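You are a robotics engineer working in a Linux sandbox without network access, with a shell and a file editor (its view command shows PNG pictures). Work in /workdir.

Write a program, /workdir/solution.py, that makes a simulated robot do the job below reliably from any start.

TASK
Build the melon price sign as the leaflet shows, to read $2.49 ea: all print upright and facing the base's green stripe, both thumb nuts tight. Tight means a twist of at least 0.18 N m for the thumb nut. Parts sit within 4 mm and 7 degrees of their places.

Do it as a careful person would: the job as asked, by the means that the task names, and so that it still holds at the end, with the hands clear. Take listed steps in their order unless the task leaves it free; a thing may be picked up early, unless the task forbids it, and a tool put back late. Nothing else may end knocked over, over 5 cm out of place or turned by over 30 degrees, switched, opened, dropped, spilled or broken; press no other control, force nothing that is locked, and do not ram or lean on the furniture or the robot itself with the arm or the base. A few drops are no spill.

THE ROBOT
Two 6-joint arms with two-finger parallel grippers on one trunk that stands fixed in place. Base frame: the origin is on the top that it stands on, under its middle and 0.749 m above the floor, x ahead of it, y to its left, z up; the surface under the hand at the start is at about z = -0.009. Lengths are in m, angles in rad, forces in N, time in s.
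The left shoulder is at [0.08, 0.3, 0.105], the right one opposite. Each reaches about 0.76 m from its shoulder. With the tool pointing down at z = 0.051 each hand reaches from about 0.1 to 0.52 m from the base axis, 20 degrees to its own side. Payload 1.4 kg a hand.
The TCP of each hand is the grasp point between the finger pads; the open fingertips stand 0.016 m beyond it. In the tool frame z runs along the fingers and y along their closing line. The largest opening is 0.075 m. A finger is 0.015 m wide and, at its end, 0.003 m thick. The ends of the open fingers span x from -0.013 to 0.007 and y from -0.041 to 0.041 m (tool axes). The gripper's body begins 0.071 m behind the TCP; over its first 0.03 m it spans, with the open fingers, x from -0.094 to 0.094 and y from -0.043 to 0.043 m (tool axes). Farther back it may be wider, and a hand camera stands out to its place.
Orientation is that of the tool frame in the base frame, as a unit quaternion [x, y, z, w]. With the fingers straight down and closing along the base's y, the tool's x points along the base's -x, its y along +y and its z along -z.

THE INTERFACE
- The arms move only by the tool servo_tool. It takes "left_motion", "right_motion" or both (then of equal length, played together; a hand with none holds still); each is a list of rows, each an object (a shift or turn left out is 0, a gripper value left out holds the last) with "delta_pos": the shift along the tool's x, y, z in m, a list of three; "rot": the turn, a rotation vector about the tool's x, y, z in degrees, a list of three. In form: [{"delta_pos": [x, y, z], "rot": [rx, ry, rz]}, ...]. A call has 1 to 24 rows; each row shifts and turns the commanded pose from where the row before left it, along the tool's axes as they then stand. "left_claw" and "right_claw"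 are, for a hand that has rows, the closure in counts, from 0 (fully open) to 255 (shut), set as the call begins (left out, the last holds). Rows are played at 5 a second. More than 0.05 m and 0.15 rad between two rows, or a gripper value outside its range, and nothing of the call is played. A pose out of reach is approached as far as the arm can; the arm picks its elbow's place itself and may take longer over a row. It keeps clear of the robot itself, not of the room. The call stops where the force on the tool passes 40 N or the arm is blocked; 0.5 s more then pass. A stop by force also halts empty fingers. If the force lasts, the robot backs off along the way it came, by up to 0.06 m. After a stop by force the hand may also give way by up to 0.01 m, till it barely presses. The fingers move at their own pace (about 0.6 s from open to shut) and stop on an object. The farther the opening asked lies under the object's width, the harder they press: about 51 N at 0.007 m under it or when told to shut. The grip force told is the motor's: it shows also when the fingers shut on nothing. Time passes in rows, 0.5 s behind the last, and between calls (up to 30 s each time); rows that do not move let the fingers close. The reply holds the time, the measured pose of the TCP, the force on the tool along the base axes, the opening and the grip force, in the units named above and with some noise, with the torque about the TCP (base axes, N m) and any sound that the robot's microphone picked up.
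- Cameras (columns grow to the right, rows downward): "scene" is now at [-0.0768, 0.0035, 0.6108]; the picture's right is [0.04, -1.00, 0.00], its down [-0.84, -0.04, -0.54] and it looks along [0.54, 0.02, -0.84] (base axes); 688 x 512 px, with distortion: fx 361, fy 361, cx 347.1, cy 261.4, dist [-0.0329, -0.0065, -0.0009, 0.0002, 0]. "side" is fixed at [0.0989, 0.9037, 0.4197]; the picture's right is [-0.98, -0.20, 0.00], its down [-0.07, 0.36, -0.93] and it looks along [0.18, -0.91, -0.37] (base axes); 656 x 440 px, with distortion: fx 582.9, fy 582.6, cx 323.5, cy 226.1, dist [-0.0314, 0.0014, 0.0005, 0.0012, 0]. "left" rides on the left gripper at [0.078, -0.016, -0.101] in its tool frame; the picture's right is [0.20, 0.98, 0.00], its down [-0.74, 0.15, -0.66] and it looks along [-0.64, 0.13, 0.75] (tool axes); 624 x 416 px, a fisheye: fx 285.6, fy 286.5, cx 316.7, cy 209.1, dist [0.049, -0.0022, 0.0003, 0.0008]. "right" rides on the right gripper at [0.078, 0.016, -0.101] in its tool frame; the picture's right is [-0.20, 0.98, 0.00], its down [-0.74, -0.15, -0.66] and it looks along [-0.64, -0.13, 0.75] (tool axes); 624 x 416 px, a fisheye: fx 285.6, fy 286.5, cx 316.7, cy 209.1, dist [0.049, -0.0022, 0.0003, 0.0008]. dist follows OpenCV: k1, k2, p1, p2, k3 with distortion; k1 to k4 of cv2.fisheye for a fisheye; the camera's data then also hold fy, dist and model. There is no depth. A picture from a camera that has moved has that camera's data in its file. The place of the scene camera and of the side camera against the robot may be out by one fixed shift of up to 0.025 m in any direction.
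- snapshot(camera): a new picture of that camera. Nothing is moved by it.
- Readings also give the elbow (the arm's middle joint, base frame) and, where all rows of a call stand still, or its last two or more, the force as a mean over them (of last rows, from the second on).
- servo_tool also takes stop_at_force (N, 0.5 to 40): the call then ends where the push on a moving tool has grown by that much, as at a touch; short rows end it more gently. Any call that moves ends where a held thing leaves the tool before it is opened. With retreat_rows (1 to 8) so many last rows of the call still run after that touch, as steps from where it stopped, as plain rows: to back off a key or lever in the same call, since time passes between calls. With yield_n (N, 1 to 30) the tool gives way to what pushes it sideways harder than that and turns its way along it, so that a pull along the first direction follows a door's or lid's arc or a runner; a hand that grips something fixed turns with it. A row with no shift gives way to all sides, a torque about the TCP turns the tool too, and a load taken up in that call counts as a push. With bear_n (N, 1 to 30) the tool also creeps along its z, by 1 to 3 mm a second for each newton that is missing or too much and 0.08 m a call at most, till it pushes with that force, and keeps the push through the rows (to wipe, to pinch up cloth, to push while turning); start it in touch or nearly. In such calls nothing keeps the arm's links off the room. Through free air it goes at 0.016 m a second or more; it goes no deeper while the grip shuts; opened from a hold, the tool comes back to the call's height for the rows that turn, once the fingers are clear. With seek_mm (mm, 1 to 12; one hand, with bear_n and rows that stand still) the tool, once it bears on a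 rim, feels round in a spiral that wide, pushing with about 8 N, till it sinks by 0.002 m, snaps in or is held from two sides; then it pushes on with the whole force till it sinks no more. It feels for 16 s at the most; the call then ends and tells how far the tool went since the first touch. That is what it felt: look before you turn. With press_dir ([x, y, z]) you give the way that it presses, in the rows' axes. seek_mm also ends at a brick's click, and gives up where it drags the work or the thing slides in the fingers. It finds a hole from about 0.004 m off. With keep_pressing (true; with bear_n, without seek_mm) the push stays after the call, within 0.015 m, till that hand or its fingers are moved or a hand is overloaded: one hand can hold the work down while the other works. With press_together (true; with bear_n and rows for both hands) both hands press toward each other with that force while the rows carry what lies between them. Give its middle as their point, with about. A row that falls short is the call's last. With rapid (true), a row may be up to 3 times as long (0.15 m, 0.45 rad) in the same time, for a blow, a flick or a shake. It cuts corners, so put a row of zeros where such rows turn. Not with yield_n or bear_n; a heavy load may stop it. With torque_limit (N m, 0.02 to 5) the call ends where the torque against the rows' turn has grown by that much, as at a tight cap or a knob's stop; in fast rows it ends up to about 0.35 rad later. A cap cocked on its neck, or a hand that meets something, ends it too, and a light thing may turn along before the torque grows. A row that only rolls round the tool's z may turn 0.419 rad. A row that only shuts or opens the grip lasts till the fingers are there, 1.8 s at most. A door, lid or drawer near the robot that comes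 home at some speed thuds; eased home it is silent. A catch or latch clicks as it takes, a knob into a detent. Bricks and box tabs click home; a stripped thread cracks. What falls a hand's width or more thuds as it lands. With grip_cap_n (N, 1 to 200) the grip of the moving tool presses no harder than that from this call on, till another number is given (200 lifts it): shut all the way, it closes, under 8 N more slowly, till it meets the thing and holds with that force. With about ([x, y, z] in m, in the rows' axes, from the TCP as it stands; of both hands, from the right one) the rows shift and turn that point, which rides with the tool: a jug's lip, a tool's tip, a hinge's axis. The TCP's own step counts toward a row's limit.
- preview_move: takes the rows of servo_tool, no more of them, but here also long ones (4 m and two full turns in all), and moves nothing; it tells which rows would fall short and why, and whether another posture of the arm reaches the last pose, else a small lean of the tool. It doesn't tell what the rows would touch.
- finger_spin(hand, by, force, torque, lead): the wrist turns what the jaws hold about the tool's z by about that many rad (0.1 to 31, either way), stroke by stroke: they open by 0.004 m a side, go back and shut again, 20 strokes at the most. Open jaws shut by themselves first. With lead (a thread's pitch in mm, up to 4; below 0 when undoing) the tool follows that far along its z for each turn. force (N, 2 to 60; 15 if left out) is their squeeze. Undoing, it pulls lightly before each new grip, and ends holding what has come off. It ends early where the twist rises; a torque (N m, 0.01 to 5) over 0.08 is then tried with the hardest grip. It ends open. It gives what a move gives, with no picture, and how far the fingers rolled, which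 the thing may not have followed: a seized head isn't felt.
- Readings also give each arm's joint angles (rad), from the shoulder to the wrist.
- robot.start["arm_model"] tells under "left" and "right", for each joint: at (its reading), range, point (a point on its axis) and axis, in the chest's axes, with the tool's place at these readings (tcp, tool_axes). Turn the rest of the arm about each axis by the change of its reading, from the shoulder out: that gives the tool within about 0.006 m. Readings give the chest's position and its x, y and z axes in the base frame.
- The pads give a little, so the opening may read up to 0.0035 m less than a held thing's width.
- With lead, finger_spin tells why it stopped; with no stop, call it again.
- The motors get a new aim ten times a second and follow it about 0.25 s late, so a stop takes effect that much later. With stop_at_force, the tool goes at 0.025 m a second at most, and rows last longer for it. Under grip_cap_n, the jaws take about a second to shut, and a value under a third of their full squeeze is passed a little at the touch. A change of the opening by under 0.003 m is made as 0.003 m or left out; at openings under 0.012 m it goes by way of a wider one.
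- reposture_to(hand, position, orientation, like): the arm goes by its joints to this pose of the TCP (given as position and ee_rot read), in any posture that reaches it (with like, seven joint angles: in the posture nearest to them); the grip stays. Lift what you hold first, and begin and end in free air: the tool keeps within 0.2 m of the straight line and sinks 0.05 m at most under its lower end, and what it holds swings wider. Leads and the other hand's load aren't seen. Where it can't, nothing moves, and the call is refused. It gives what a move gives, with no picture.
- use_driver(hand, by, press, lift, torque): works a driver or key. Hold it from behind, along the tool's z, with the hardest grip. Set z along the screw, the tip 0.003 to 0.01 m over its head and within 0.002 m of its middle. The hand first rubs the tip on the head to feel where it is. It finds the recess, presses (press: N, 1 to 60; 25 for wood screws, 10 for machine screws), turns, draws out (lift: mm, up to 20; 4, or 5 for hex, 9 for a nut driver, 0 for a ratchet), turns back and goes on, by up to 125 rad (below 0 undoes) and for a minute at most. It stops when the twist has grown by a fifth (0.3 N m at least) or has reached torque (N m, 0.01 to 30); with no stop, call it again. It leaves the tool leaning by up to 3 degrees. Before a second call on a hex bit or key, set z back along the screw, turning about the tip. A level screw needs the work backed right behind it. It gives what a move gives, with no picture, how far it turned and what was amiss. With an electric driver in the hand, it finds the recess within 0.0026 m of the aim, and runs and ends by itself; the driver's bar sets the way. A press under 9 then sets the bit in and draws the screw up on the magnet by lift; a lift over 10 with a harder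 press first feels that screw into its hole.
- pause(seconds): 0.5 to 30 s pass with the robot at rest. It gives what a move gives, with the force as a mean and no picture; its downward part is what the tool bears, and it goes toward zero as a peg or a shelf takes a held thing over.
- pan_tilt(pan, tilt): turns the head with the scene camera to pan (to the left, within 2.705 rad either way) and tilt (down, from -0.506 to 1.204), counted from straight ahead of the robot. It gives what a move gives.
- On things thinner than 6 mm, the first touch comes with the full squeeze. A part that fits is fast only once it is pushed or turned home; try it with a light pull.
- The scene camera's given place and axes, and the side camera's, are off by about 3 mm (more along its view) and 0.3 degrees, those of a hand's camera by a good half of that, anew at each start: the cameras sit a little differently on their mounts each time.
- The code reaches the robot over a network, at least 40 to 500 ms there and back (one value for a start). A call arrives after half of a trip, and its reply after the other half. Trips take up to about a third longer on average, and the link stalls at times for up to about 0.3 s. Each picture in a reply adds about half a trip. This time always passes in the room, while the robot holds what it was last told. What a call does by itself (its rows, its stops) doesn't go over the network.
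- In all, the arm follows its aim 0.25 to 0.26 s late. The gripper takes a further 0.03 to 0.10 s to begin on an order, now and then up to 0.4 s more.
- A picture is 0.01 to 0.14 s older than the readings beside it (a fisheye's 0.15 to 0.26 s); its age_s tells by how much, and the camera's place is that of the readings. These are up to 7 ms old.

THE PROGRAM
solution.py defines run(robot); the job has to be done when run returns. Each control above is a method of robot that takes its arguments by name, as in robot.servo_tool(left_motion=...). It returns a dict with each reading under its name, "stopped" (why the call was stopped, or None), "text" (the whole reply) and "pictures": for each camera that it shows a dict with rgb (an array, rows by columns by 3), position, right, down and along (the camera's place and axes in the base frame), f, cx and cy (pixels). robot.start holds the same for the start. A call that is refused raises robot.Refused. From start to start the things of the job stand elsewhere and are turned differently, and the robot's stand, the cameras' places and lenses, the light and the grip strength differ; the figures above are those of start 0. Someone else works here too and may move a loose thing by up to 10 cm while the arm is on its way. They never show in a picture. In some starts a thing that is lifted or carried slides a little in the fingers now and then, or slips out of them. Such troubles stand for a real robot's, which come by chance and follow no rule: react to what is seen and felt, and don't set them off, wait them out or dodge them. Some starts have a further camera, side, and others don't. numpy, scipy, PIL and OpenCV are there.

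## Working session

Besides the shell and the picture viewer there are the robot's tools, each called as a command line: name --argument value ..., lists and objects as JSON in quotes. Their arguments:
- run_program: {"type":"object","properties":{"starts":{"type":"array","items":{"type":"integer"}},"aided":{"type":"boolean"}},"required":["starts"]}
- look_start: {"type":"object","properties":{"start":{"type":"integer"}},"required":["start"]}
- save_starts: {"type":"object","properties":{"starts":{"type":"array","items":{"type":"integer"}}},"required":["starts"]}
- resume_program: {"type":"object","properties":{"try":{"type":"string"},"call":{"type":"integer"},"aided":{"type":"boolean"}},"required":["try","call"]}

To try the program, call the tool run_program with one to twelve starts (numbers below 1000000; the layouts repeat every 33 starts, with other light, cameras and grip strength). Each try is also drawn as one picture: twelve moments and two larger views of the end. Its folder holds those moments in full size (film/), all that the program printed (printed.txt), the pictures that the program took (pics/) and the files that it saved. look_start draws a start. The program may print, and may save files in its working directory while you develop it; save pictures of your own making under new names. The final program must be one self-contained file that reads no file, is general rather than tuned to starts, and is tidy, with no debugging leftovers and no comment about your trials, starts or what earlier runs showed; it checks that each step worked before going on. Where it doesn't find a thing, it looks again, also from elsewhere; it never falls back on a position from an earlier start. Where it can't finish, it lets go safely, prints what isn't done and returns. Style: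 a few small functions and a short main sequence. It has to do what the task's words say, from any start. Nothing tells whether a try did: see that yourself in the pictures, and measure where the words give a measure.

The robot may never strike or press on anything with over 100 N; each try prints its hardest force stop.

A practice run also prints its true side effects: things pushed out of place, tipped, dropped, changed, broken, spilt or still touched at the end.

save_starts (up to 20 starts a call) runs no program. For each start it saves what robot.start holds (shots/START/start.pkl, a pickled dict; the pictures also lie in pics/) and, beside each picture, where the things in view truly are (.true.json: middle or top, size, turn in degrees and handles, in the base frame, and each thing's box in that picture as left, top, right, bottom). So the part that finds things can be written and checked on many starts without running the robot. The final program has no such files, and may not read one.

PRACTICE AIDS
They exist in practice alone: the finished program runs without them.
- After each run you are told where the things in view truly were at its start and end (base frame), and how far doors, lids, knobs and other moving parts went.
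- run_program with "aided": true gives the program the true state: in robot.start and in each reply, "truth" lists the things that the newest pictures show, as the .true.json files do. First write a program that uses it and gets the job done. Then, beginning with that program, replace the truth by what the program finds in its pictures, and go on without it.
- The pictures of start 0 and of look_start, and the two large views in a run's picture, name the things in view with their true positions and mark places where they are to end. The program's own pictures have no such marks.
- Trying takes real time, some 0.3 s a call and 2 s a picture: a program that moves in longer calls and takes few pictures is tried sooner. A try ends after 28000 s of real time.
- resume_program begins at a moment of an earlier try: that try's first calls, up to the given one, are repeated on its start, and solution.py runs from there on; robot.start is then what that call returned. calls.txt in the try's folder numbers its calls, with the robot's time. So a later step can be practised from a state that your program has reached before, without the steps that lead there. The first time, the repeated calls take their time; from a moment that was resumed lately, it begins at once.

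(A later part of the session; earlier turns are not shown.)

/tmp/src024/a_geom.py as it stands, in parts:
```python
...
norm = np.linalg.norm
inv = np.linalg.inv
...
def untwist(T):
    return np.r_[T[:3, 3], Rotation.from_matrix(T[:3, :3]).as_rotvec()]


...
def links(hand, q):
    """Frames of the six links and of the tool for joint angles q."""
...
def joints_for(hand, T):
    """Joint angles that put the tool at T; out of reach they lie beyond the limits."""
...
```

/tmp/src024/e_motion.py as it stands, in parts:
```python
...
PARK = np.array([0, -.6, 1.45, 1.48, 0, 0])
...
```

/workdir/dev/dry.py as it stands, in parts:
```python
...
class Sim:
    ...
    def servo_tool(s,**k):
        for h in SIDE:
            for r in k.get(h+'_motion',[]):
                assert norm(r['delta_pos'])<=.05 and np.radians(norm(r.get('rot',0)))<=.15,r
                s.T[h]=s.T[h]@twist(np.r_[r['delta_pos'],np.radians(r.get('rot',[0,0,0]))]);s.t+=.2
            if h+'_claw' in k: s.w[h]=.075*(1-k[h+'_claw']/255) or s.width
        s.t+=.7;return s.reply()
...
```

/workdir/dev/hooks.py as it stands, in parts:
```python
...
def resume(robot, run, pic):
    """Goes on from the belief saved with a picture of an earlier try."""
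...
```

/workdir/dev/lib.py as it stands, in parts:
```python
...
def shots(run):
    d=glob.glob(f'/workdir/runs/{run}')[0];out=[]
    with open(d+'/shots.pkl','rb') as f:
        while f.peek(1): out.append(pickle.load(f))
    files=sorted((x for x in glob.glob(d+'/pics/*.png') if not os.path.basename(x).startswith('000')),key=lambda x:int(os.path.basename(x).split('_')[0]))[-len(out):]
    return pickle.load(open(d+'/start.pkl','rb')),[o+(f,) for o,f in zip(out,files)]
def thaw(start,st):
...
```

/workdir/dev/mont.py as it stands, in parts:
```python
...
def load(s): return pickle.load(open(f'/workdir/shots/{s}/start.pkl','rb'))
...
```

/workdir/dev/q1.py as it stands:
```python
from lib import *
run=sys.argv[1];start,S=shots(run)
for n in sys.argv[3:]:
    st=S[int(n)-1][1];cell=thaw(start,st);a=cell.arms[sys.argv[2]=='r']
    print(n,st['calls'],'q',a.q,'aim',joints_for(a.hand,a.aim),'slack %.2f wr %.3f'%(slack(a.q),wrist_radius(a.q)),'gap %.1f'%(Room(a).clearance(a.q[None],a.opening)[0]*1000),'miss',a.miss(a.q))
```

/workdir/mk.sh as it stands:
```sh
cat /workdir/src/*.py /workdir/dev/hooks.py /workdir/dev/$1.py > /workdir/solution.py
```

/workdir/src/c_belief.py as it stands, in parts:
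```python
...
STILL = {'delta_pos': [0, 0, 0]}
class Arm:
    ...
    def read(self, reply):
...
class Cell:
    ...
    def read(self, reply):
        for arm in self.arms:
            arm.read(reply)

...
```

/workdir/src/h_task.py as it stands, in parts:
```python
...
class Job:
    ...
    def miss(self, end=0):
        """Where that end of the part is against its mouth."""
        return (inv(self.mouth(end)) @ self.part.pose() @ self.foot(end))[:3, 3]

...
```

```bash
cd /workdir/dev && cat > f2.py <<'E'
import pickle,numpy as np
np.set_printoptions(precision=1,suppress=True,linewidth=200)
D=pickle.load(open('/tmp/f1.pkl','rb'))
for run,a,b in (('026_start125',140,190),('026_start131',465,545)):
    R=[r for r in D[run] if a<=r[0]<=b]
    print(run,'\nlagz',np.array([r[4][2]*1000 for r in R]),'\nFz  ',np.array([r[2][2] for r in R]),'\nbias',np.array([(r[6]@r[5])[2]*1000 for r in R]))
R=[r for rows in D.values() for r in rows if r[7]=='down']
L=np.array([r[4][2]*1000 for r in R]);F=np.array([r[2][2] for r in R])
for lo in range(-4,24,3):
    m=(L>=lo)&(L<lo+3)
    if m.any(): print(lo,m.sum(),np.percentile(F[m],[5,50,95]))
E
python f2.py
```

```text
026_start125 
lagz [-7.9 -7.9 -4.1 -5.  -3.9  4.1  5.5  6.6  6.8  2.7  1.2  1.6  2.5 -1.   0.9  2.2  1.4 -3.8 -3.  -4.7 -7.1 -5.4 -0.8  3.2 -2.9] 
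Fz   [ 1.   2.4  0.8  0.8  1.6  0.8  0.4  0.5  0.5 -0.6 -2.1 -1.6 -1.7 -2.3 -1.8 -1.  -1.2 -0.6 -1.9  1.3  0.1  1.5  0.2  1.4  0.5] 
bias [0.1 0.1 0.6 2.1 2.1 2.1 2.1 2.1 2.1 2.1 2.1 2.1 2.1 2.  2.2 2.2 2.  0.2 0.1 1.9 3.6 3.6 3.6 3.6 3.6]
026_start131 
lagz [ 7.3  7.3 -4.1 -3.3  5.2  3.2  4.9  5.1 -0.1  4.   5.5  0.6  1.5  4.1  9.4  4.4  4.4 -6.  -6.3  3.7  6.1  0.6  2.7  7.6  9.2  8.1 -2.7 -1.6  0.4  2.3  2.1  2.1 -7.3 -6.2 -5.  -3.9  5.3  3.2  3.9
 -0.1] 
Fz   [-3.4 -3.1  1.7  0.5  1.   0.7  1.   1.7 -2.3  0.5  1.8  1.5 -0.3 -4.1  1.4 -0.8 -1.1  2.6  0.9  2.5  1.4  1.6 -2.5  0.7  1.1  0.6  2.5  3.2  2.6  2.6 -3.5 -2.7  1.3  2.1  2.4  1.2 -2.2 -2.  -3.7
  0.7] 
bias [-0.8 -0.8  1.5  1.7  1.7  1.7  1.7  1.7  2.1  2.1  2.1  2.1  2.1  1.4 -0.4 -0.  -0.   4.5  4.2  4.2  4.1  4.1  2.9  1.2 -0.4 -0.4 -0.4 -0.4 -0.4 -0.4 -0.1 -0.1 -0.5  0.9  0.9  0.9  0.9  1.   1.2
  1.1]
-4 166 [-0.7  1.   2.2]
-1 206 [-0.4  1.   2.1]
2 165 [-0.1  1.   2.6]
5 45 [0.1 1.6 7. ]
8 35 [0.5 4.  7.9]
11 28 [2.4 4.5 6.8]
14 32 [3.9 5.8 7.6]
17 10 [5.6 6.5 8.1]
```

```bash
cd /workdir && W=150 ./lk 026_start128 "PLAN name" "SITS" "mepanel" | head -48
```

```text
1095 PLAN name panel call 926 [('right', [0.045, 0.026], -20)] 0.26
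281r 282r 283r 284r 1124 GRIP 3.80
285r 20/21 1130 PLAN name panel call 950 [('right', [0.046, 0.025], -21)] 0.12
1136 right hand out of reach, approached as far as the arm can: row 9 (row 9: joint 4 at its end (1 is at the shoulder); short by 0.01 m and 0.017 rad
1142 moved base [18.8 79.1 18. 79.6] [-5.5 3.1 -0. 0. 0. 1.5]
286r 18/21 1142 .. [5.8 -2.8 18.3] [5.4 -2.8 16.6] [1.7, 3.2, -0.3]
287r 18/21 1160 moved name panel [25.1 39.3 24.2 38.9] [-0.3 -1.5 -2.4 -16.2 -20.7 18.7]
288l 25/38 1160 .. [5.1 -6.5 14.6] [5.3 -2.1 16.4] [2.3, 3.7, 0.1]
1166 moved base [15.5 40.5 13.8 39.2] [1. 1.5 -0. -0. -0. -40. ]
289r 19/21 1168 moved base [55.9 135. 29. 133. ] [1.4 -3.5 -0. 0. 0. 37.7]
290l 26/35 1168 .. [-20.5 12.8 21.1] [-19.8 12.5 14.9] [2.3, 4.0, 2.3]
1168 STEP -1
1173 SETBACK the right arm is held back
291r 19/21 1180 right hand out of reach, approached as far as the arm can: row 1 (row 1: joint 4 at its end (1 is at the shoulder); short by 0.011 m a
1180 right hand out of reach, approached as far as the arm can: row 1 (row 1: joint 4 at its end (1 is at the shoulder); short by 0.019 m and 0.035 ra
1182 right hand out of reach, approached as far as the arm can: row 1 (row 1: joint 4 at its end (1 is at the shoulder); short by 0.012 m and 0.0 rad)
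1183 right hand out of reach, approached as far as the arm can: row 2 (row 2: joint 4 at its end (1 is at the shoulder); short by 0.02 m and 0.052 rad
1184 PLAN name panel call 983 [('right', [0.046, 0.024], -21)] 2.23
292r 17/21 1189 .. [-7.1 4.4 18. ] [-6.2 0.9 10.4] [4.6, 6.6, 3.5]
293r 17/21 294l 38/43 1203 .. [-6.9 3.4 12.7] [-6.2 1.5 9.8] [3.4, 6.8, 2.9]
295r 19/21 296l 37/41 1212 .. [-19.9 11.1 19.6] [-19.5 10.4 11.7] [2.6, 4.9, 3.3]
1212 STEP -1
297r 19/21 298l 38/42 1218 .. [-10.9 6.2 8.1] [-9.9 5.5 8.2] [-0.2, -0.8, -2.1]
299r 19/21 300l 38/42 1224 .. [-9.3 6.2 5.3] [-8.8 5.6 7.3] [1.6, 4.1, 2.4]
301r 19/21 302l 38/42 1230 .. [-7.1 5.4 6. ] [-6.4 5. 11.1] [-1.2, -1.8, -2.3]
303r 19/21 304l 38/42 1236 .. [-7.2 5.4 6. ] [-6.4 5. 11.1] [-1.6, -1.6, -1.7]
1236 SETBACK the name panel cannot be lined up
305r 20/21 1244 right hand out of reach, approached as far as the arm can: row 8 (row 8: joint 4 at its end (1 is at the shoulder); short by 0.035 m a
1246 right hand out of reach, approached as far as the arm can: row 4 (row 4: joint 4 at its end (1 is at the shoulder); short by 0.012 m and 0.035 ra
1250 PLAN name panel call 1036 [('right', [0.046, 0.024], -21)] 1.94
306r 19/21 1258 .. [-3.3 1.1 11.8] [-2.3 -1.5 4.9] [4.7, 5.9, 3.0]
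307r 19/21 308l 35/37 1268 .. [-3.3 0.3 7.4] [-3. -0.8 6.4] [3.0, 4.7, 4.2]
1273 SETBACK the right arm is held back
309r 18/21 1362 choose base 4 [93.7 93.7 0. ]
1362 choose tile holder 5 [89.5 89.4 0. ]
1362 choose post holder 3 [83.5 83.3 0. ]
1362 choose panel holder 3 [94.9 94.9 94.8 0. ]
1362 choose leaflet 7 [86.6 79.1 0. ]
1362 choose cross bar 4 [89.5 89.5 0. ]
1362 choose nut 1 2 [89.3 86.4 0. ]
1362 choose nut 2 2 [85.2 83.9 0. ]
326l 29/39 327l 43/46 1413 choose name panel 53 [206. 206. 205.9 205.8 205.7 205.2]
1413 PLAN name panel call 1116 [('right', [0.045, 0.024], -20)] 1.90
329r 19/21 1435 .. [16.9 -7.7 11.8] [17.1 -6.2 17.6] [-1.1, -4.1, -6.2]
330r 18/21 331l 25/28 1449 .. [16.3 -7.7 9.2] [15.9 -5.8 17.2] [-3.0, -4.1, -5.8]
1456 moved name panel [12.7 21.4 5.3 21.2] [1.2 0.2 -2.3 -5.4 -46.4 -5.7]
332r 19/21 333l 30/32 1458 .. [-3.8 1.9 -0.2] [-5.2 0.8 19.6] [2.0, 4.9, 3.0]
1458 STEP -1
```

```bash
cd /workdir/dev && python q1.py 026_start128 r 285 286 289 291 292 295 297 303 306 309 329 332 334 340 350; grep -n "^LOW\|^HIGH" ../src/a_geom.py; cd ..; grep "out of reach" runs/026*/log.txt | cut -c1-330 | sed -n '1,3p;8,14p'; W=150 ./lk 026_start128 "1458 STEP" "SITS" "mepanel" | head -40
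```

```text
285 950 q [ 0.18 -0.15  2.05  1.25 -0.31 -1.95] aim [ 0.18 -0.17  2.05  1.26 -0.32 -1.95] slack 0.11 wr 0.230 gap 52.3 miss [-0.01  0.14 -0.06  0.06 -0.02  0.06]
286 955 q [1.1  0.65 0.6  1.42 0.18 0.34] aim [1.09 0.64 0.61 1.42 0.18 0.34] slack 0.10 wr 0.428 gap 42.6 miss [-0.05  0.09 -0.06  0.12  0.    0.09]
289 969 q [1.08 0.56 0.74 1.42 0.22 0.33] aim [1.06 0.58 0.71 1.35 0.25 0.31] slack 0.12 wr 0.411 gap 44.0 miss [-0.05  0.07 -0.01  0.09 -0.    0.1 ]
291 978 q [1.09 0.51 0.87 1.42 0.2  0.35] aim [1.08 0.54 0.83 1.35 0.21 0.34] slack 0.11 wr 0.404 gap 43.9 miss [-0.06  0.07 -0.01  0.09 -0.    0.1 ]
292 986 q [1.08 0.62 0.67 1.41 0.2  0.33] aim [1.08 0.62 0.65 1.4  0.2  0.34] slack 0.12 wr 0.425 gap 44.0 miss [-0.05  0.07 -0.01  0.09 -0.    0.1 ]
295 999 q [1.08 0.57 0.75 1.41 0.2  0.33] aim [1.07 0.57 0.73 1.36 0.2  0.34] slack 0.12 wr 0.414 gap 44.2 miss [-0.05  0.07 -0.01  0.09 -0.    0.1 ]
297 1006 q [1.09 0.54 0.82 1.32 0.2  0.33] aim [1.08 0.54 0.81 1.25 0.2  0.35] slack 0.21 wr 0.416 gap 42.7 miss [-0.05  0.07 -0.01  0.09  0.    0.1 ]
303 1027 q [1.08 0.53 0.85 1.29 0.2  0.33] aim [1.08 0.55 0.82 1.24 0.2  0.34] slack 0.24 wr 0.415 gap 42.0 miss [-0.05  0.07 -0.01  0.09  0.    0.1 ]
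306 1039 q [1.08 0.63 0.69 1.39 0.2  0.34] aim [1.08 0.61 0.68 1.38 0.19 0.34] slack 0.15 wr 0.428 gap 45.1 miss [-0.05  0.07 -0.02  0.1  -0.    0.09]
309 1051 q [1.09 0.7  0.51 1.39 0.19 0.33] aim [1.09 0.69 0.52 1.39 0.19 0.33] slack 0.01 wr 0.436 gap 43.4 miss [-0.05  0.07 -0.01  0.09  0.01  0.09]
329 1120 q [1.09 0.69 0.55 1.4  0.18 0.35] aim [1.09 0.67 0.57 1.44 0.19 0.34] slack 0.05 wr 0.435 gap 44.2 miss [-0.05  0.08 -0.04  0.11  0.    0.09]
332 1133 q [1.07 0.56 0.77 1.35 0.2  0.34] aim [1.07 0.54 0.79 1.32 0.21 0.34] slack 0.19 wr 0.417 gap 46.7 miss [-0.05  0.08 -0.03  0.1   0.    0.09]
334 1141 q [1.09 0.71 0.45 1.39 0.16 0.34] aim [1.1  0.69 0.52 1.41 0.17 0.33] slack -0.05 wr 0.435 gap 44.6 miss [-0.05  0.08 -0.03  0.11  0.01  0.09]
340 1171 q [-0.09 -0.19  1.21  1.42  0.91 -0.99] aim [-0.08 -0.19  1.22  1.43  0.91 -0.98] slack 0.11 wr 0.195 gap 41.1 miss [ 0.03  0.06  0.04  0.02 -0.04  0.02]
350 1211 q [ 0.53 -0.47  2.27 -0.17  0.81  0.78] aim [ 0.53 -0.47  2.28 -0.17  0.82  0.79] slack 0.72 wr 0.227 gap 68.3 miss [-0.05  0.12 -0.02  0.04  0.03  0.05]
63:LOW = np.array([-2.5, -1.5, .3, -1.53, -1.53, -2.06])
64:HIGH = np.array([2.5, 2.03, 3.03, 1.535, 1.53, 2.06])
runs/026_start128/log.txt:1136 right hand out of reach, approached as far as the arm can: row 9 (row 9: joint 4 at its end (1 is at the shoulder); short by 0.01 m and 0.017 rad)
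runs/026_start128/log.txt:1180 right hand out of reach, approached as far as the arm can: row 1 (row 1: joint 4 at its end (1 is at the shoulder); short by 0.011 m and 0.035 rad)
runs/026_start128/log.txt:1180 right hand out of reach, approached as far as the arm can: row 1 (row 1: joint 4 at its end (1 is at the shoulder); short by 0.019 m and 0.035 rad)
1458 STEP -1
1462 SETBACK the right arm is held back
1464 moved base [45.2 88.5 18. 83.8] [-0.6 -5.3 -0. -0. 0. 11.1]
334r 20/21 1481 PLAN name panel call 1145 [('right', [0.045, 0.024], -16), ('left', [-0.045, 0.026], -120), ('right', [0.045, 0.026], -140), ('left', 
335r 20/21 336l 39/47 337l 40/48 338l 38/50 339l 39/51 1514 GRIP 3.80
340l 29/37 1518 PLAN name panel call 1171 [('left', [-0.045, 0.025], -120), ('right', [0.045, 0.026], -140), ('left', [-0.045, 0.026], -25)] 1.75
341l 31/37 342r 39/42 343r 40/42 344r 39/42 345r 32/44 1549 GRIP 3.80
1554 moved name panel [10.6 31.8 9.5 30.9] [0.1 -2.1 4. -36.2 -3.6 -0.3]
346r 29/30 1554 PLAN name panel call 1198 [('right', [0.044, 0.023], -140), ('left', [-0.045, 0.026], -25)] 1.94
1565 moved name panel [14.3 39.3 11.6 39.1] [-3. 0.4 16.4 -10.6 120.3 -15.8]
347r 36/39 1569 moved name panel [13.5 28.6 11.9 28.7] [1.4 1.3 -6.8 15.9 6.8 -8.6]
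348l 25/28 349l 26/29 350l 28/31 1578 moved name panel [9.7 32. 7.4 32.1] [-3.9 0.2 -1.9 -2.6 -19.7 -5.4]
351l 29/32 1582 GRIP 3.80
1587 moved name panel [13.2 21.9 9.1 21.9] [2.5 0.6 -5.7 -12.2 -98.6 -0.4]
352l 20/21 1587 PLAN name panel call 1222 [('left', [-0.045, 0.035], -30)] 0.12
353l 20/21 1597 .. [-0.2 -4.8 28. ] [0.2 0. 25. ] [-1.2, 2.7, -2.6]
354l 19/21 355r 32/39 1608 .. [11.6 -4.2 25.7] [10.4 4.4 21.3] [-1.4, 2.7, -1.5]
356l 21/22 357r 36/43 1614 .. [-1.8 2.4 19.3] [-2.7 -3. 9.4] [1.9, -3.2, 1.3]
1614 STEP 1
358l 20/22 359r 35/44 1619 .. [-2.2 0.3 14.6] [-3.3 -0.4 2.3] [1.8, -0.3, 0.2]
0.27 360l 21/22 361r 32/44 1623 .. [-1. 1.2 11. ] [-2. 1.2 -0.5] [1.9, -2.0, 1.6]
-1.73 362l 20/22 363r 33/44 1628 .. [-1. 1. 8.5] [-1.5 1.1 -2.9] [2.1, -2.1, 1.3]
-3.73 364l 21/22 365r 33/44 1632 .. [-1.8 0.5 6.9] [-2.3 0.3 -5.1] [2.1, -1.8, 1.4]
1632 STEP -1
366l 20/22 367r 31/41 1637 .. [2.1 0.7 3.5] [0.3 0.6 -7.7] [-2.5, 1.2, -3.7]
1.00 368l 21/22 369r 31/41 1642 .. [1.5 -0.1 1.3] [-0.3 -0.1 -10.1] [0.6, -1.8, 0.3]
-1.00 370l 21/22 371r 32/41 1646 .. [1.6 -0.2 1.2] [-0.2 -0.1 -10.2] [0.8, -1.7, 1.0]
-3.00 372l 20/22 373r 30/39 1650 .. [1.7 0. -3.5] [-0.1 0.1 -14.6] [1.4, -1.4, 1.2]
-21.07 374l 21/22 375r 26/33 1654 .. [2. -0.1 -17.9] [0.2 -0.2 -20.7] [0.3, -0.2, 0.8]
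-33.07 376l 21/22 377r 22/28 1659 .. [1. 0.1 -31.8] [0.1 -0.1 -31.3] [1.7, 0.8, 0.3]
-37.07 378l 21/22 379r 20/26 1663 .. [0.8 0.2 -37.8] [0.6 -0.2 -36.9] [0.2, 0.0, 0.0]
-41.34 380l 20/22 381r 21/25 1668 .. [-0.2 0.1 -38.3] [0.1 -0.3 -38.1] [1.3, -1.5, 1.2]
-45.34 382l 21/22 1672 moved name panel [12.5 24.1 11.7 19.4] [0.5 0.3 -6.4 2. -14.8 1.5]
383r 12/19 1672 .. [-0.3 0.5 -51.7] [-0.2 -0.3 -49.1] [0.8, -2.3, 1.2]
-54.43 1674 moved name panel [15.1 16.5 6.4 23.6] [3.6 0.4 6.9 7.1 -21.5 2.9]
384l 21/23 385r 18/23 1676 .. [6.3 1.3 -46.4] [7.1 -0.3 -49.6] [1.5, -3.1, 0.8]
-58.43 386l 21/23 387r 18/22 1681 .. [6. 0.8 -48.5] [5. 0.1 -48.8] [-0.4, 2.6, 5.0]
388l 20/23 389r 18/23 1685 .. [5.5 1. -48.5] [5.4 -0.4 -48.9] [-1.2, 1.8, -2.0]
390l 391r 1691 .. [-0.5 0.6 -49. ] [-0.2 0.5 -49.1] [-0.2, -0.7, -2.0]
1691 SITS [-0.5 0.6 -49. ] [-0.2 0.5 -49.1]
```

```bash
cd /workdir/dev && cat > f3.py <<'E'
from lib import *
for run in sorted(os.path.basename(r) for r in glob.glob('/workdir/runs/0[12][34689]*')):
    if run<'018': continue
    try: start,S=shots(run)
    except Exception as e: continue
    if len(S)<100 or not S[-1][1].get('v'): continue
    cell=thaw(start,S[-1][1])
    for i,arm in enumerate(cell.arms):
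        Q=np.array([s[1]['arms'][i]['q'] for s in S]);A=joints_for(arm.hand,np.array([s[1]['arms'][i]['aim'] for s in S]))
        e=cell.belief.mean[arm.at]
        k=np.argmax(A[:,3]);p=np.argmin(norm(A[:,1:5]-PARK[1:5],axis=1))
        print(run[2:],arm.hand[0],'off',e[3:6],'| max q3 %.3f aim %.3f | park q %.3f aim %.3f'%(Q[:,3].max(),A[k,3],Q[p,3],A[p,3]),'| q5',Q[:,5].min().round(2),A[:,5].min().round(2),Q[:,5].max().round(2),A[:,5].max().round(2))
E
python f3.py | sort -k4,5 | awk '{print}' | sed 's/  */ /g;s/\[ /[/' | sort -t'[' -k2 -g | awk 'NR<=6 || NR>50'
```

```text
9_start102 r off [-0.12 0.01 0.05] | max q3 1.515 aim 1.507 | park q 1.471 aim 1.480 | q5 -2.02 -1.99 1.77 1.79
6_start130 l off [-0.07 0.01 -0. ] | max q3 1.532 aim 1.532 | park q 1.472 aim 1.482 | q5 -1.9 -1.91 1.57 1.57
6_start155 r off [-0.06 0.02 0.04] | max q3 1.489 aim 1.487 | park q 1.478 aim 1.480 | q5 -1.92 -1.92 1.58 1.58
9_start106 r off [-0.06 0.02 -0.1 ] | max q3 1.495 aim 1.485 | park q 1.465 aim 1.480 | q5 -1.96 -1.96 2.03 2.03
3_start115 r off [-0.05 -0.01 0.04] | max q3 1.509 aim 1.510 | park q 1.474 aim 1.480 | q5 -1.82 -1.84 1.77 1.77
4_start115 r off [-0.05 -0.01 0.04] | max q3 1.525 aim 1.535 | park q 1.473 aim 1.480 | q5 -1.97 -1.97 1.81 1.82
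3_start112 l off [0.02 0.04 0.01] | max q3 1.498 aim 1.485 | park q 1.485 aim 1.475 | q5 -1.92 -1.9 1.97 1.98
3_start117 l off [0.02 0.02 0.01] | max q3 1.514 aim 1.511 | park q 1.471 aim 1.485 | q5 -1.98 -2.0 2.04 2.04
3_start117 r off [0.02 0.03 -0.04] | max q3 1.512 aim 1.520 | park q 1.470 aim 1.480 | q5 -2.02 -2.02 1.82 1.83
4_start104 l off [0.02 0. 0.02] | max q3 1.507 aim 1.515 | park q 1.479 aim 1.487 | q5 -1.92 -1.91 1.81 1.79
6_start128 l off [0.02 -0.02 -0.04] | max q3 1.505 aim 1.514 | park q 1.477 aim 1.482 | q5 -1.91 -1.91 1.94 1.95
9_start105 l off [0.02 0. 0.01] | max q3 1.509 aim 1.531 | park q 1.484 aim 1.485 | q5 -1.59 -1.57 1.99 1.99
3_start111 r off [0.03 -0.02 -0.02] | max q3 1.522 aim 1.535 | park q 1.473 aim 1.480 | q5 -1.99 -2.01 1.96 1.95
3_start113 r off [0.03 0.02 -0.07] | max q3 1.519 aim 1.535 | park q 1.475 aim 1.480 | q5 -1.82 -1.83 1.89 1.89
3_start114 l off [0.03 0.04 -0.02] | max q3 1.503 aim 1.500 | park q 1.491 aim 1.484 | q5 -1.97 -1.97 1.88 1.88
4_start111 r off [0.03 -0.02 -0.02] | max q3 1.524 aim 1.529 | park q 1.475 aim 1.480 | q5 -2.02 -2.02 1.77 1.77
4_start113 r off [0.03 0.03 -0.07] | max q3 1.512 aim 1.514 | park q 1.472 aim 1.480 | q5 -1.85 -1.85 1.89 1.9
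4_start121 l off [0.03 0.03 0.02] | max q3 1.502 aim 1.509 | park q 1.471 aim 1.483 | q5 -1.89 -1.89 1.99 1.99
6_start129 r off [0.03 0.01 -0.02] | max q3 1.501 aim 1.510 | park q 1.468 aim 1.480 | q5 -1.62 -1.63 1.99 1.99
9_start107 l off [0.03 0. -0.02] | max q3 1.491 aim 1.499 | park q 1.472 aim 1.475 | q5 -1.88 -1.88 1.85 1.85
9_start108 r off [0.03 -0.01 -0.02] | max q3 1.511 aim 1.531 | park q 1.472 aim 1.480 | q5 -1.94 -1.95 1.77 1.76
9_start114 l off [0.03 0.04 -0.02] | max q3 1.492 aim 1.499 | park q 1.489 aim 1.481 | q5 -1.88 -1.88 1.96 1.97
3_start101 l off [0.04 -0.05 -0.08] | max q3 1.490 aim 1.486 | park q 1.488 aim 1.481 | q5 -1.66 -1.66 1.87 1.87
3_start101 r off [0.04 0. 0.02] | max q3 1.517 aim 1.520 | park q 1.470 aim 1.480 | q5 -1.93 -1.94 1.95 1.96
3_start107 l off [0.04 -0. -0.02] | max q3 1.518 aim 1.514 | park q 1.485 aim 1.475 | q5 -1.9 -1.9 1.86 1.87
4_start101 l off [0.04 -0.05 -0.09] | max q3 1.494 aim 1.492 | park q 1.477 aim 1.479 | q5 -1.98 -1.97 1.98 1.98
4_start101 r off [0.04 0. 0.02] | max q3 1.511 aim 1.512 | park q 1.470 aim 1.480 | q5 -1.97 -1.98 1.9 1.89
6_start125 r off [0.04 0. -0.05] | max q3 1.490 aim 1.491 | park q 1.475 aim 1.480 | q5 -1.94 -1.94 1.96 1.96
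6_start131 l off [0.04 -0.02 -0.03] | max q3 1.489 aim 1.490 | park q 1.483 aim 1.480 | q5 -1.89 -1.89 1.89 1.89
9_start101 l off [0.04 -0.04 -0.08] | max q3 1.491 aim 1.485 | park q 1.480 aim 1.479 | q5 -1.97 -1.97 1.96 1.97
9_start101 r off [0.04 0. 0.01] | max q3 1.517 aim 1.518 | park q 1.470 aim 1.480 | q5 -1.77 -1.77 1.73 1.75
3_start110 l off [0.05 -0.04 0.04] | max q3 1.486 aim 1.486 | park q 1.478 aim 1.482 | q5 -1.94 -1.94 1.89 1.88
3_start110 r off [0.05 0.02 0.11] | max q3 1.510 aim 1.526 | park q 1.479 aim 1.480 | q5 -2.0 -2.0 1.86 1.87
4_start120 r off [0.07 0.01 0.05] | max q3 1.493 aim 1.498 | park q 1.481 aim 1.480 | q5 -1.98 -1.98 1.78 1.79
3_start114 r off [0.08 -0.02 0.01] | max q3 1.495 aim 1.486 | park q 1.485 aim 1.480 | q5 -1.97 -1.98 1.81 1.81
9_start114 r off [0.09 -0.02 0.01] | max q3 1.502 aim 1.495 | park q 1.480 aim 1.480 | q5 -1.96 -1.97 1.96 1.98
9_start103 l off [0.1 -0.01 0.01] | max q3 1.493 aim 1.490 | park q 1.462 aim 1.490 | q5 -1.72 -1.72 1.92 1.92
6_start128 r off [0.12 -0.02 0.04] | max q3 1.511 aim 1.499 | park q 1.498 aim 1.480 | q5 -1.97 -1.97 1.88 1.87
```

```bash
cd /workdir && cat > dev/m4.py <<'E'
def run(robot):
    np.set_printoptions(precision=3)
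    cell = resume(robot, '026_start128', 289); arm = cell.arms[1]
    def tell(): print(cell.last['right_joint angles'], arm.q, joints_for('right', arm.aim), cell.last['right_contact_force'])
    tell()
    for d in (-.05, -.05, -.05, -.05, .05, .05, .05, .05):
        q = joints_for('right', arm.aim); q[3] += d
        T = links('right', q)[-1]; step, arm.aim = untwist(inv(arm.aim) @ T), T
        r = cell.robot.servo_tool(right_motion=[{'delta_pos': step[:3].tolist(), 'rot': np.degrees(step[3:]).tolist()}, STILL]); cell.read(r); tell(); print([l[:150] for l in r['text'].split('\n') if 'reach' in l or 'allow' in l])
E
bash mk.sh m4
```

```text
(no output)
```

resume_program --try "026_start128" --call 969

```text
start 128: the program ran to its end; ended at 1176 s after 9 calls; force stops 0; side effects: sign panel is still touched; picture: runs/027_start128/film.png
truly, at the start (base frame, m): sign base middle [0.269, 0.054, 0.01], turned 87.0 degrees; nine tile middle [0.242, 0.423, 0.038], turned -76.0 degrees; dollar tile middle [0.254, 0.37, 0.038], turned -76.0 degrees; two tile middle [0.28, 0.265, 0.038], turned -76.0 degrees; each tile middle [0.322, 0.387, 0.07], turned -76.0 degrees; four tile middle [0.335, 0.334, 0.07], turned -76.0 degrees; grooved post middle [0.501, 0.471, 0.086], turned -108.0 degrees; grooved post middle [0.482, 0.414, 0.086], turned -108.0 degrees; origin strip middle [0.151, -0.158, 0.007], turned -99.0 degrees; name panel middle [0.305, -0.23, 0.026], turned -97.0 degrees; cross bar middle [0.511, -0.247, 0.004], turned -147.0 degrees; melon topper middle [0.434, 0.27, 0.035], turned -108.0 degrees; star topper middle [0.46, 0.348, 0.047], turned -108.0 degrees; thumb nut middle [0.412, 0.09, 0.006], turned 93.0 degrees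; thumb nut middle [0.509, 0.164, 0.006], turned 96.0 degrees; panel holder middle [0.28, -0.227, 0.005], turned -97.0 degrees
truly, at the end (base frame, m): sign base middle [0.269, 0.054, 0.01], turned 87.0 degrees; nine tile middle [0.272, 0.095, 0.044], turned 87.0 degrees; dollar tile middle [0.265, -0.028, 0.044], turned 87.0 degrees; two tile middle [0.267, 0.013, 0.044], turned 87.0 degrees; each tile middle [0.274, 0.135, 0.044], turned 87.0 degrees; four tile middle [0.269, 0.054, 0.044], turned 87.0 degrees; grooved post middle [0.263, -0.062, 0.086], turned 87.0 degrees; grooved post middle [0.276, 0.17, 0.086], turned -93.0 degrees; origin strip middle [0.269, 0.054, 0.088], turned 87.0 degrees; name panel middle [0.254, 0.035, 0.191], turned 86.0 degrees; cross bar middle [0.511, -0.247, 0.004], turned -147.0 degrees; melon topper middle [0.434, 0.27, 0.035], turned -108.0 degrees; star topper middle [0.459, 0.348, 0.047], turned -108.0 degrees; thumb nut middle [0.412, 0.09, 0.006], turned 93.0 degrees; thumb nut middle [0.509, 0.164, 0.006], turned 96.0 degrees; three tile middle [0.348, 0.282, 0.07], turned -76.0 degrees
[1.079, 0.562, 0.0, 0.744, 1.417, 1.353, -0.326] [1.079 0.565 0.737 1.421 0.218 0.326] [1.059 0.575 0.711 1.354 0.25  0.312] [2.0, 4.2, 2.2]
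[1.079, 0.559, 0.0, 0.747, 1.401, 1.351, -0.326] [1.078 0.559 0.747 1.402 0.22  0.327] [1.059 0.575 0.711 1.304 0.25  0.312] [-0.1, -0.9, -2.0]
["right joints allow a turn about the tool's z of: [2.443, -1.745]"]
[1.079, 0.559, 0.0, 0.744, 1.354, 1.351, -0.326] [1.078 0.562 0.738 1.357 0.22  0.327] [1.059 0.575 0.711 1.254 0.25  0.312] [0.4, 0.3, -0.9]
["right joints allow a turn about the tool's z of: [2.443, -1.745]"]
[1.079, 0.559, 0.0, 0.73, 1.309, 1.351, -0.328] [1.078 0.562 0.72  1.315 0.22  0.329] [1.059 0.575 0.711 1.204 0.25  0.312] [0.7, 2.9, 1.4]
["right joints allow a turn about the tool's z of: [2.443, -1.745]"]
[1.077, 0.557, 0.0, 0.74, 1.257, 1.344, -0.33] [1.076 0.558 0.738 1.258 0.227 0.331] [1.059 0.575 0.711 1.154 0.25  0.312] [-1.6, -1.8, -3.0]
["right joints allow a turn about the tool's z of: [2.443, -1.745]"]
[1.079, 0.553, 0.0, 0.752, 1.286, 1.344, -0.328] [1.078 0.553 0.753 1.285 0.227 0.329] [1.059 0.575 0.711 1.204 0.25  0.312] [2.0, 4.9, 3.2]
["right joints allow a turn about the tool's z of: [2.443, -1.745]"]
[1.077, 0.552, 0.0, 0.752, 1.339, 1.34, -0.328] [1.076 0.553 0.747 1.342 0.231 0.329] [1.059 0.575 0.711 1.254 0.25  0.312] [-1.2, -1.5, -2.6]
["right joints allow a turn about the tool's z of: [2.443, -1.745]"]
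[1.077, 0.552, 0.0, 0.75, 1.381, 1.34, -0.328] [1.076 0.551 0.753 1.379 0.231 0.329] [1.059 0.575 0.711 1.304 0.25  0.312] [-2.3, -1.7, -3.2]
["right joints allow a turn about the tool's z of: [2.443, -1.745]"]
[1.077, 0.552, 0.0, 0.745, 1.419, 1.34, -0.326] [1.077 0.552 0.744 1.42  0.231 0.326] [1.059 0.575 0.711 1.354 0.25  0.312] [2.6, 5.0, 2.6]
["right joints allow a turn about the tool's z of: [2.443, -1.745]"]
```

```bash
cd /workdir/dev && cat > f3.py <<'E'
from lib import *
out=[]
for run in sorted(os.path.basename(r) for r in glob.glob('/workdir/runs/0[12][34689]*')):
    if run<'018': continue
    try: start,S=shots(run)
    except Exception as e: continue
    if len(S)<100 or not S[-1][1].get('v'): continue
    cell=thaw(start,S[-1][1])
    for i,arm in enumerate(cell.arms):
        Q=np.array([s[1]['arms'][i]['q'] for s in S]);A=joints_for(arm.hand,np.array([s[1]['arms'][i]['aim'] for s in S]))
        T=Q+arm.miss(Q);k=np.argmax(T[:,3]);m=np.argmax(abs(T[:,5]))
        out.append((T[k,3],abs(T[m,5]),'%s %s true3 %.3f read %.3f aim %.3f | true5 %.2f read %.2f aim %.2f'%(run,arm.hand[0],T[k,3],Q[k,3],A[k,3],T[m,5],Q[m,5],A[m,5]),sum(arm.hand+' hand out of' in l for l in open(f'/workdir/runs/{run}/log.txt'))))
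for o in sorted(out)[-8:]+sorted(out,key=lambda o:o[1])[-4:]+[o for o in out if o[3]]: print(*o[2:])
print([j['range'] for j in start['arm_model']['right']['joints']] if 'joints' in start['arm_model']['right'] else start['arm_model']['right'])
E
python f3.py | cut -c1-400; grep -h "out of reach" ../runs/0{18,19,23,24}*/log.txt | cut -c60-170
```

```text
023_start101 r true3 1.550 read 1.509 aim 1.497 | true5 2.04 read 1.95 aim 1.96 1
023_start107 l true3 1.550 read 1.518 aim 1.512 | true5 -1.92 read -1.90 aim -1.90 1
026_start125 l true3 1.552 read 1.532 aim 1.535 | true5 -1.94 read -1.95 aim -1.96 0
024_start120 r true3 1.552 read 1.490 aim 1.498 | true5 -1.91 read -1.98 aim -1.98 0
023_start114 r true3 1.555 read 1.486 aim 1.483 | true5 -1.94 read -1.97 aim -1.97 0
019_start103 l true3 1.558 read 1.457 aim 1.476 | true5 1.94 read 1.91 aim 1.92 0
026_start128 r true3 1.560 read 1.458 aim 1.469 | true5 1.97 read 1.88 aim 1.87 7
019_start114 r true3 1.601 read 1.403 aim 1.495 | true5 2.05 read 1.95 aim 1.98 0
019_start106 r true3 1.469 read 1.493 aim 1.482 | true5 -2.05 read -1.96 aim -1.96 1
019_start109 r true3 1.489 read 1.517 aim 1.512 | true5 2.07 read 2.03 aim 2.04 0
019_start101 l true3 1.515 read 1.484 aim 1.475 | true5 -2.07 read -1.96 aim -1.97 0
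024_start101 l true3 1.517 read 1.494 aim 1.492 | true5 -2.08 read -1.98 aim -1.97 0
019_start101 r true3 1.535 read 1.517 aim 1.516 | true5 1.76 read 1.70 aim 1.71 3
019_start104 l true3 1.525 read 1.527 aim 1.527 | true5 -1.92 read -1.94 aim -1.93 3
019_start105 l true3 1.529 read 1.505 aim 1.523 | true5 1.98 read 1.99 aim 1.99 2
019_start105 r true3 1.523 read 1.524 aim 1.485 | true5 -1.84 read -1.81 aim -1.79 2
019_start106 r true3 1.469 read 1.493 aim 1.482 | true5 -2.05 read -1.96 aim -1.96 1
023_start101 r true3 1.550 read 1.509 aim 1.497 | true5 2.04 read 1.95 aim 1.96 1
023_start104 r true3 1.469 read 1.492 aim 1.485 | true5 -1.74 read -1.78 aim -1.77 2
023_start105 l true3 1.530 read 1.504 aim 1.514 | true5 1.98 read 1.99 aim 1.99 4
023_start107 l true3 1.550 read 1.518 aim 1.512 | true5 -1.92 read -1.90 aim -1.90 1
023_start107 r true3 1.482 read 1.493 aim 1.506 | true5 -1.98 read -1.91 aim -1.91 3
023_start115 l true3 1.509 read 1.489 aim 1.475 | true5 -1.89 read -1.94 aim -1.94 1
023_start117 r true3 1.526 read 1.509 aim 1.515 | true5 -2.04 read -2.02 aim -2.02 1
026_start128 r true3 1.560 read 1.458 aim 1.469 | true5 1.97 read 1.88 aim 1.87 7
{'at': [0.00855, 0.46164, 0.0, 1.28753, 1.43047, 1.56434, 0.01222], 'range': [[-2.58309, 3.01942], [-1.53589, 2.05949], [0.0, 0.0], [0.03491, 3.05433], [-1.53589, 1.53589], [0.03491, 3.10669], [-2.05949, 2.05949]], 'point': [[0.06, -0.3, -0.0409], [0.08, -0.2998, 0.0], [0.08, -0.2998, 0.0], [0.1976, -0.2988, 0.2364], [0.4493, -0.2967, 0.252], [0.486, -0.2964, 0.1766], [0.4452, -0.2965, 0.1428]], '
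can: row 10 (row 10: the arm would meet the other arm; short by 0.004 m and 0.017 rad)
can: row 18 (row 18: the arm would meet the robot's body; short by 0.007 m and 0.07 rad)
can: row 3 (row 3: joint 4 at its end (1 is at the shoulder); short by 0.009 m and 0.017 rad)
can: row 3 (row 3: joint 4 at its end (1 is at the shoulder); short by 0.007 m and 0.0 rad)
an: row 20 (row 20: the arm would meet the robot's body; short by 0.016 m and 0.035 rad)
an: row 23 (row 23: joint 4 at its end (1 is at the shoulder); short by 0.007 m and 0.14 rad)
an: row 5 (row 5: joint 4 at its end (1 is at the shoulder); short by 0.009 m and 0.14 rad)
can: row 21 (row 21: the arm would meet the robot's body; short by 0.014 m and 0.035 rad)
can: row 10 (row 10: joint 4 at its end (1 is at the shoulder); short by 0.012 m and 0.122 rad)
an: row 2 (row 2: the arm would meet the robot's body; short by 0.004 m and 0.035 rad)
an: row 5 (row 5: joint 4 at its end (1 is at the shoulder); short by 0.032 m and 0.07 rad)
can: row 2 (row 2: the arm is stretched; short by 0.012 m and 0.035 rad)
can: row 3 (row 3: joint 6 at its end (1 is at the shoulder); short by 0.008 m and 0.0 rad)
can: row 20 (row 20: the arm would meet the robot's body; short by 0.008 m and 0.052 rad)
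can: row 1 (row 1: the arm would meet the robot's body; short by 0.009 m and 0.052 rad)
an: row 1 (row 1: the arm would meet the robot's body; short by 0.004 m and 0.0 rad)
an: row 1 (row 1: the arm would meet the robot's body; short by 0.008 m and 0.017 rad)
an: row 1 (row 1: the arm would meet the robot's body; short by 0.01 m and 0.017 rad)
an: row 1 (row 1: the arm would meet the robot's body; short by 0.01 m and 0.017 rad)
an: row 11 (row 11: joint 4 at its end (1 is at the shoulder); short by 0.013 m and 0.035 rad)
can: row 23 (row 23: the arm would meet the robot's body; short by 0.006 m and 0.0 rad)
can: row 1 (row 1: the arm would meet the robot's body; short by 0.011 m and 0.017 rad)
can: row 1 (row 1: the arm can't take that pose from this posture; short by 0.0 m and 0.052 rad)
an: row 6 (row 6: the arm can't take that pose from this posture; short by 0.025 m and 0.017 rad)
can: row 1 (row 1: the arm would meet the robot's body; short by 0.005 m and 0.0 rad)
```

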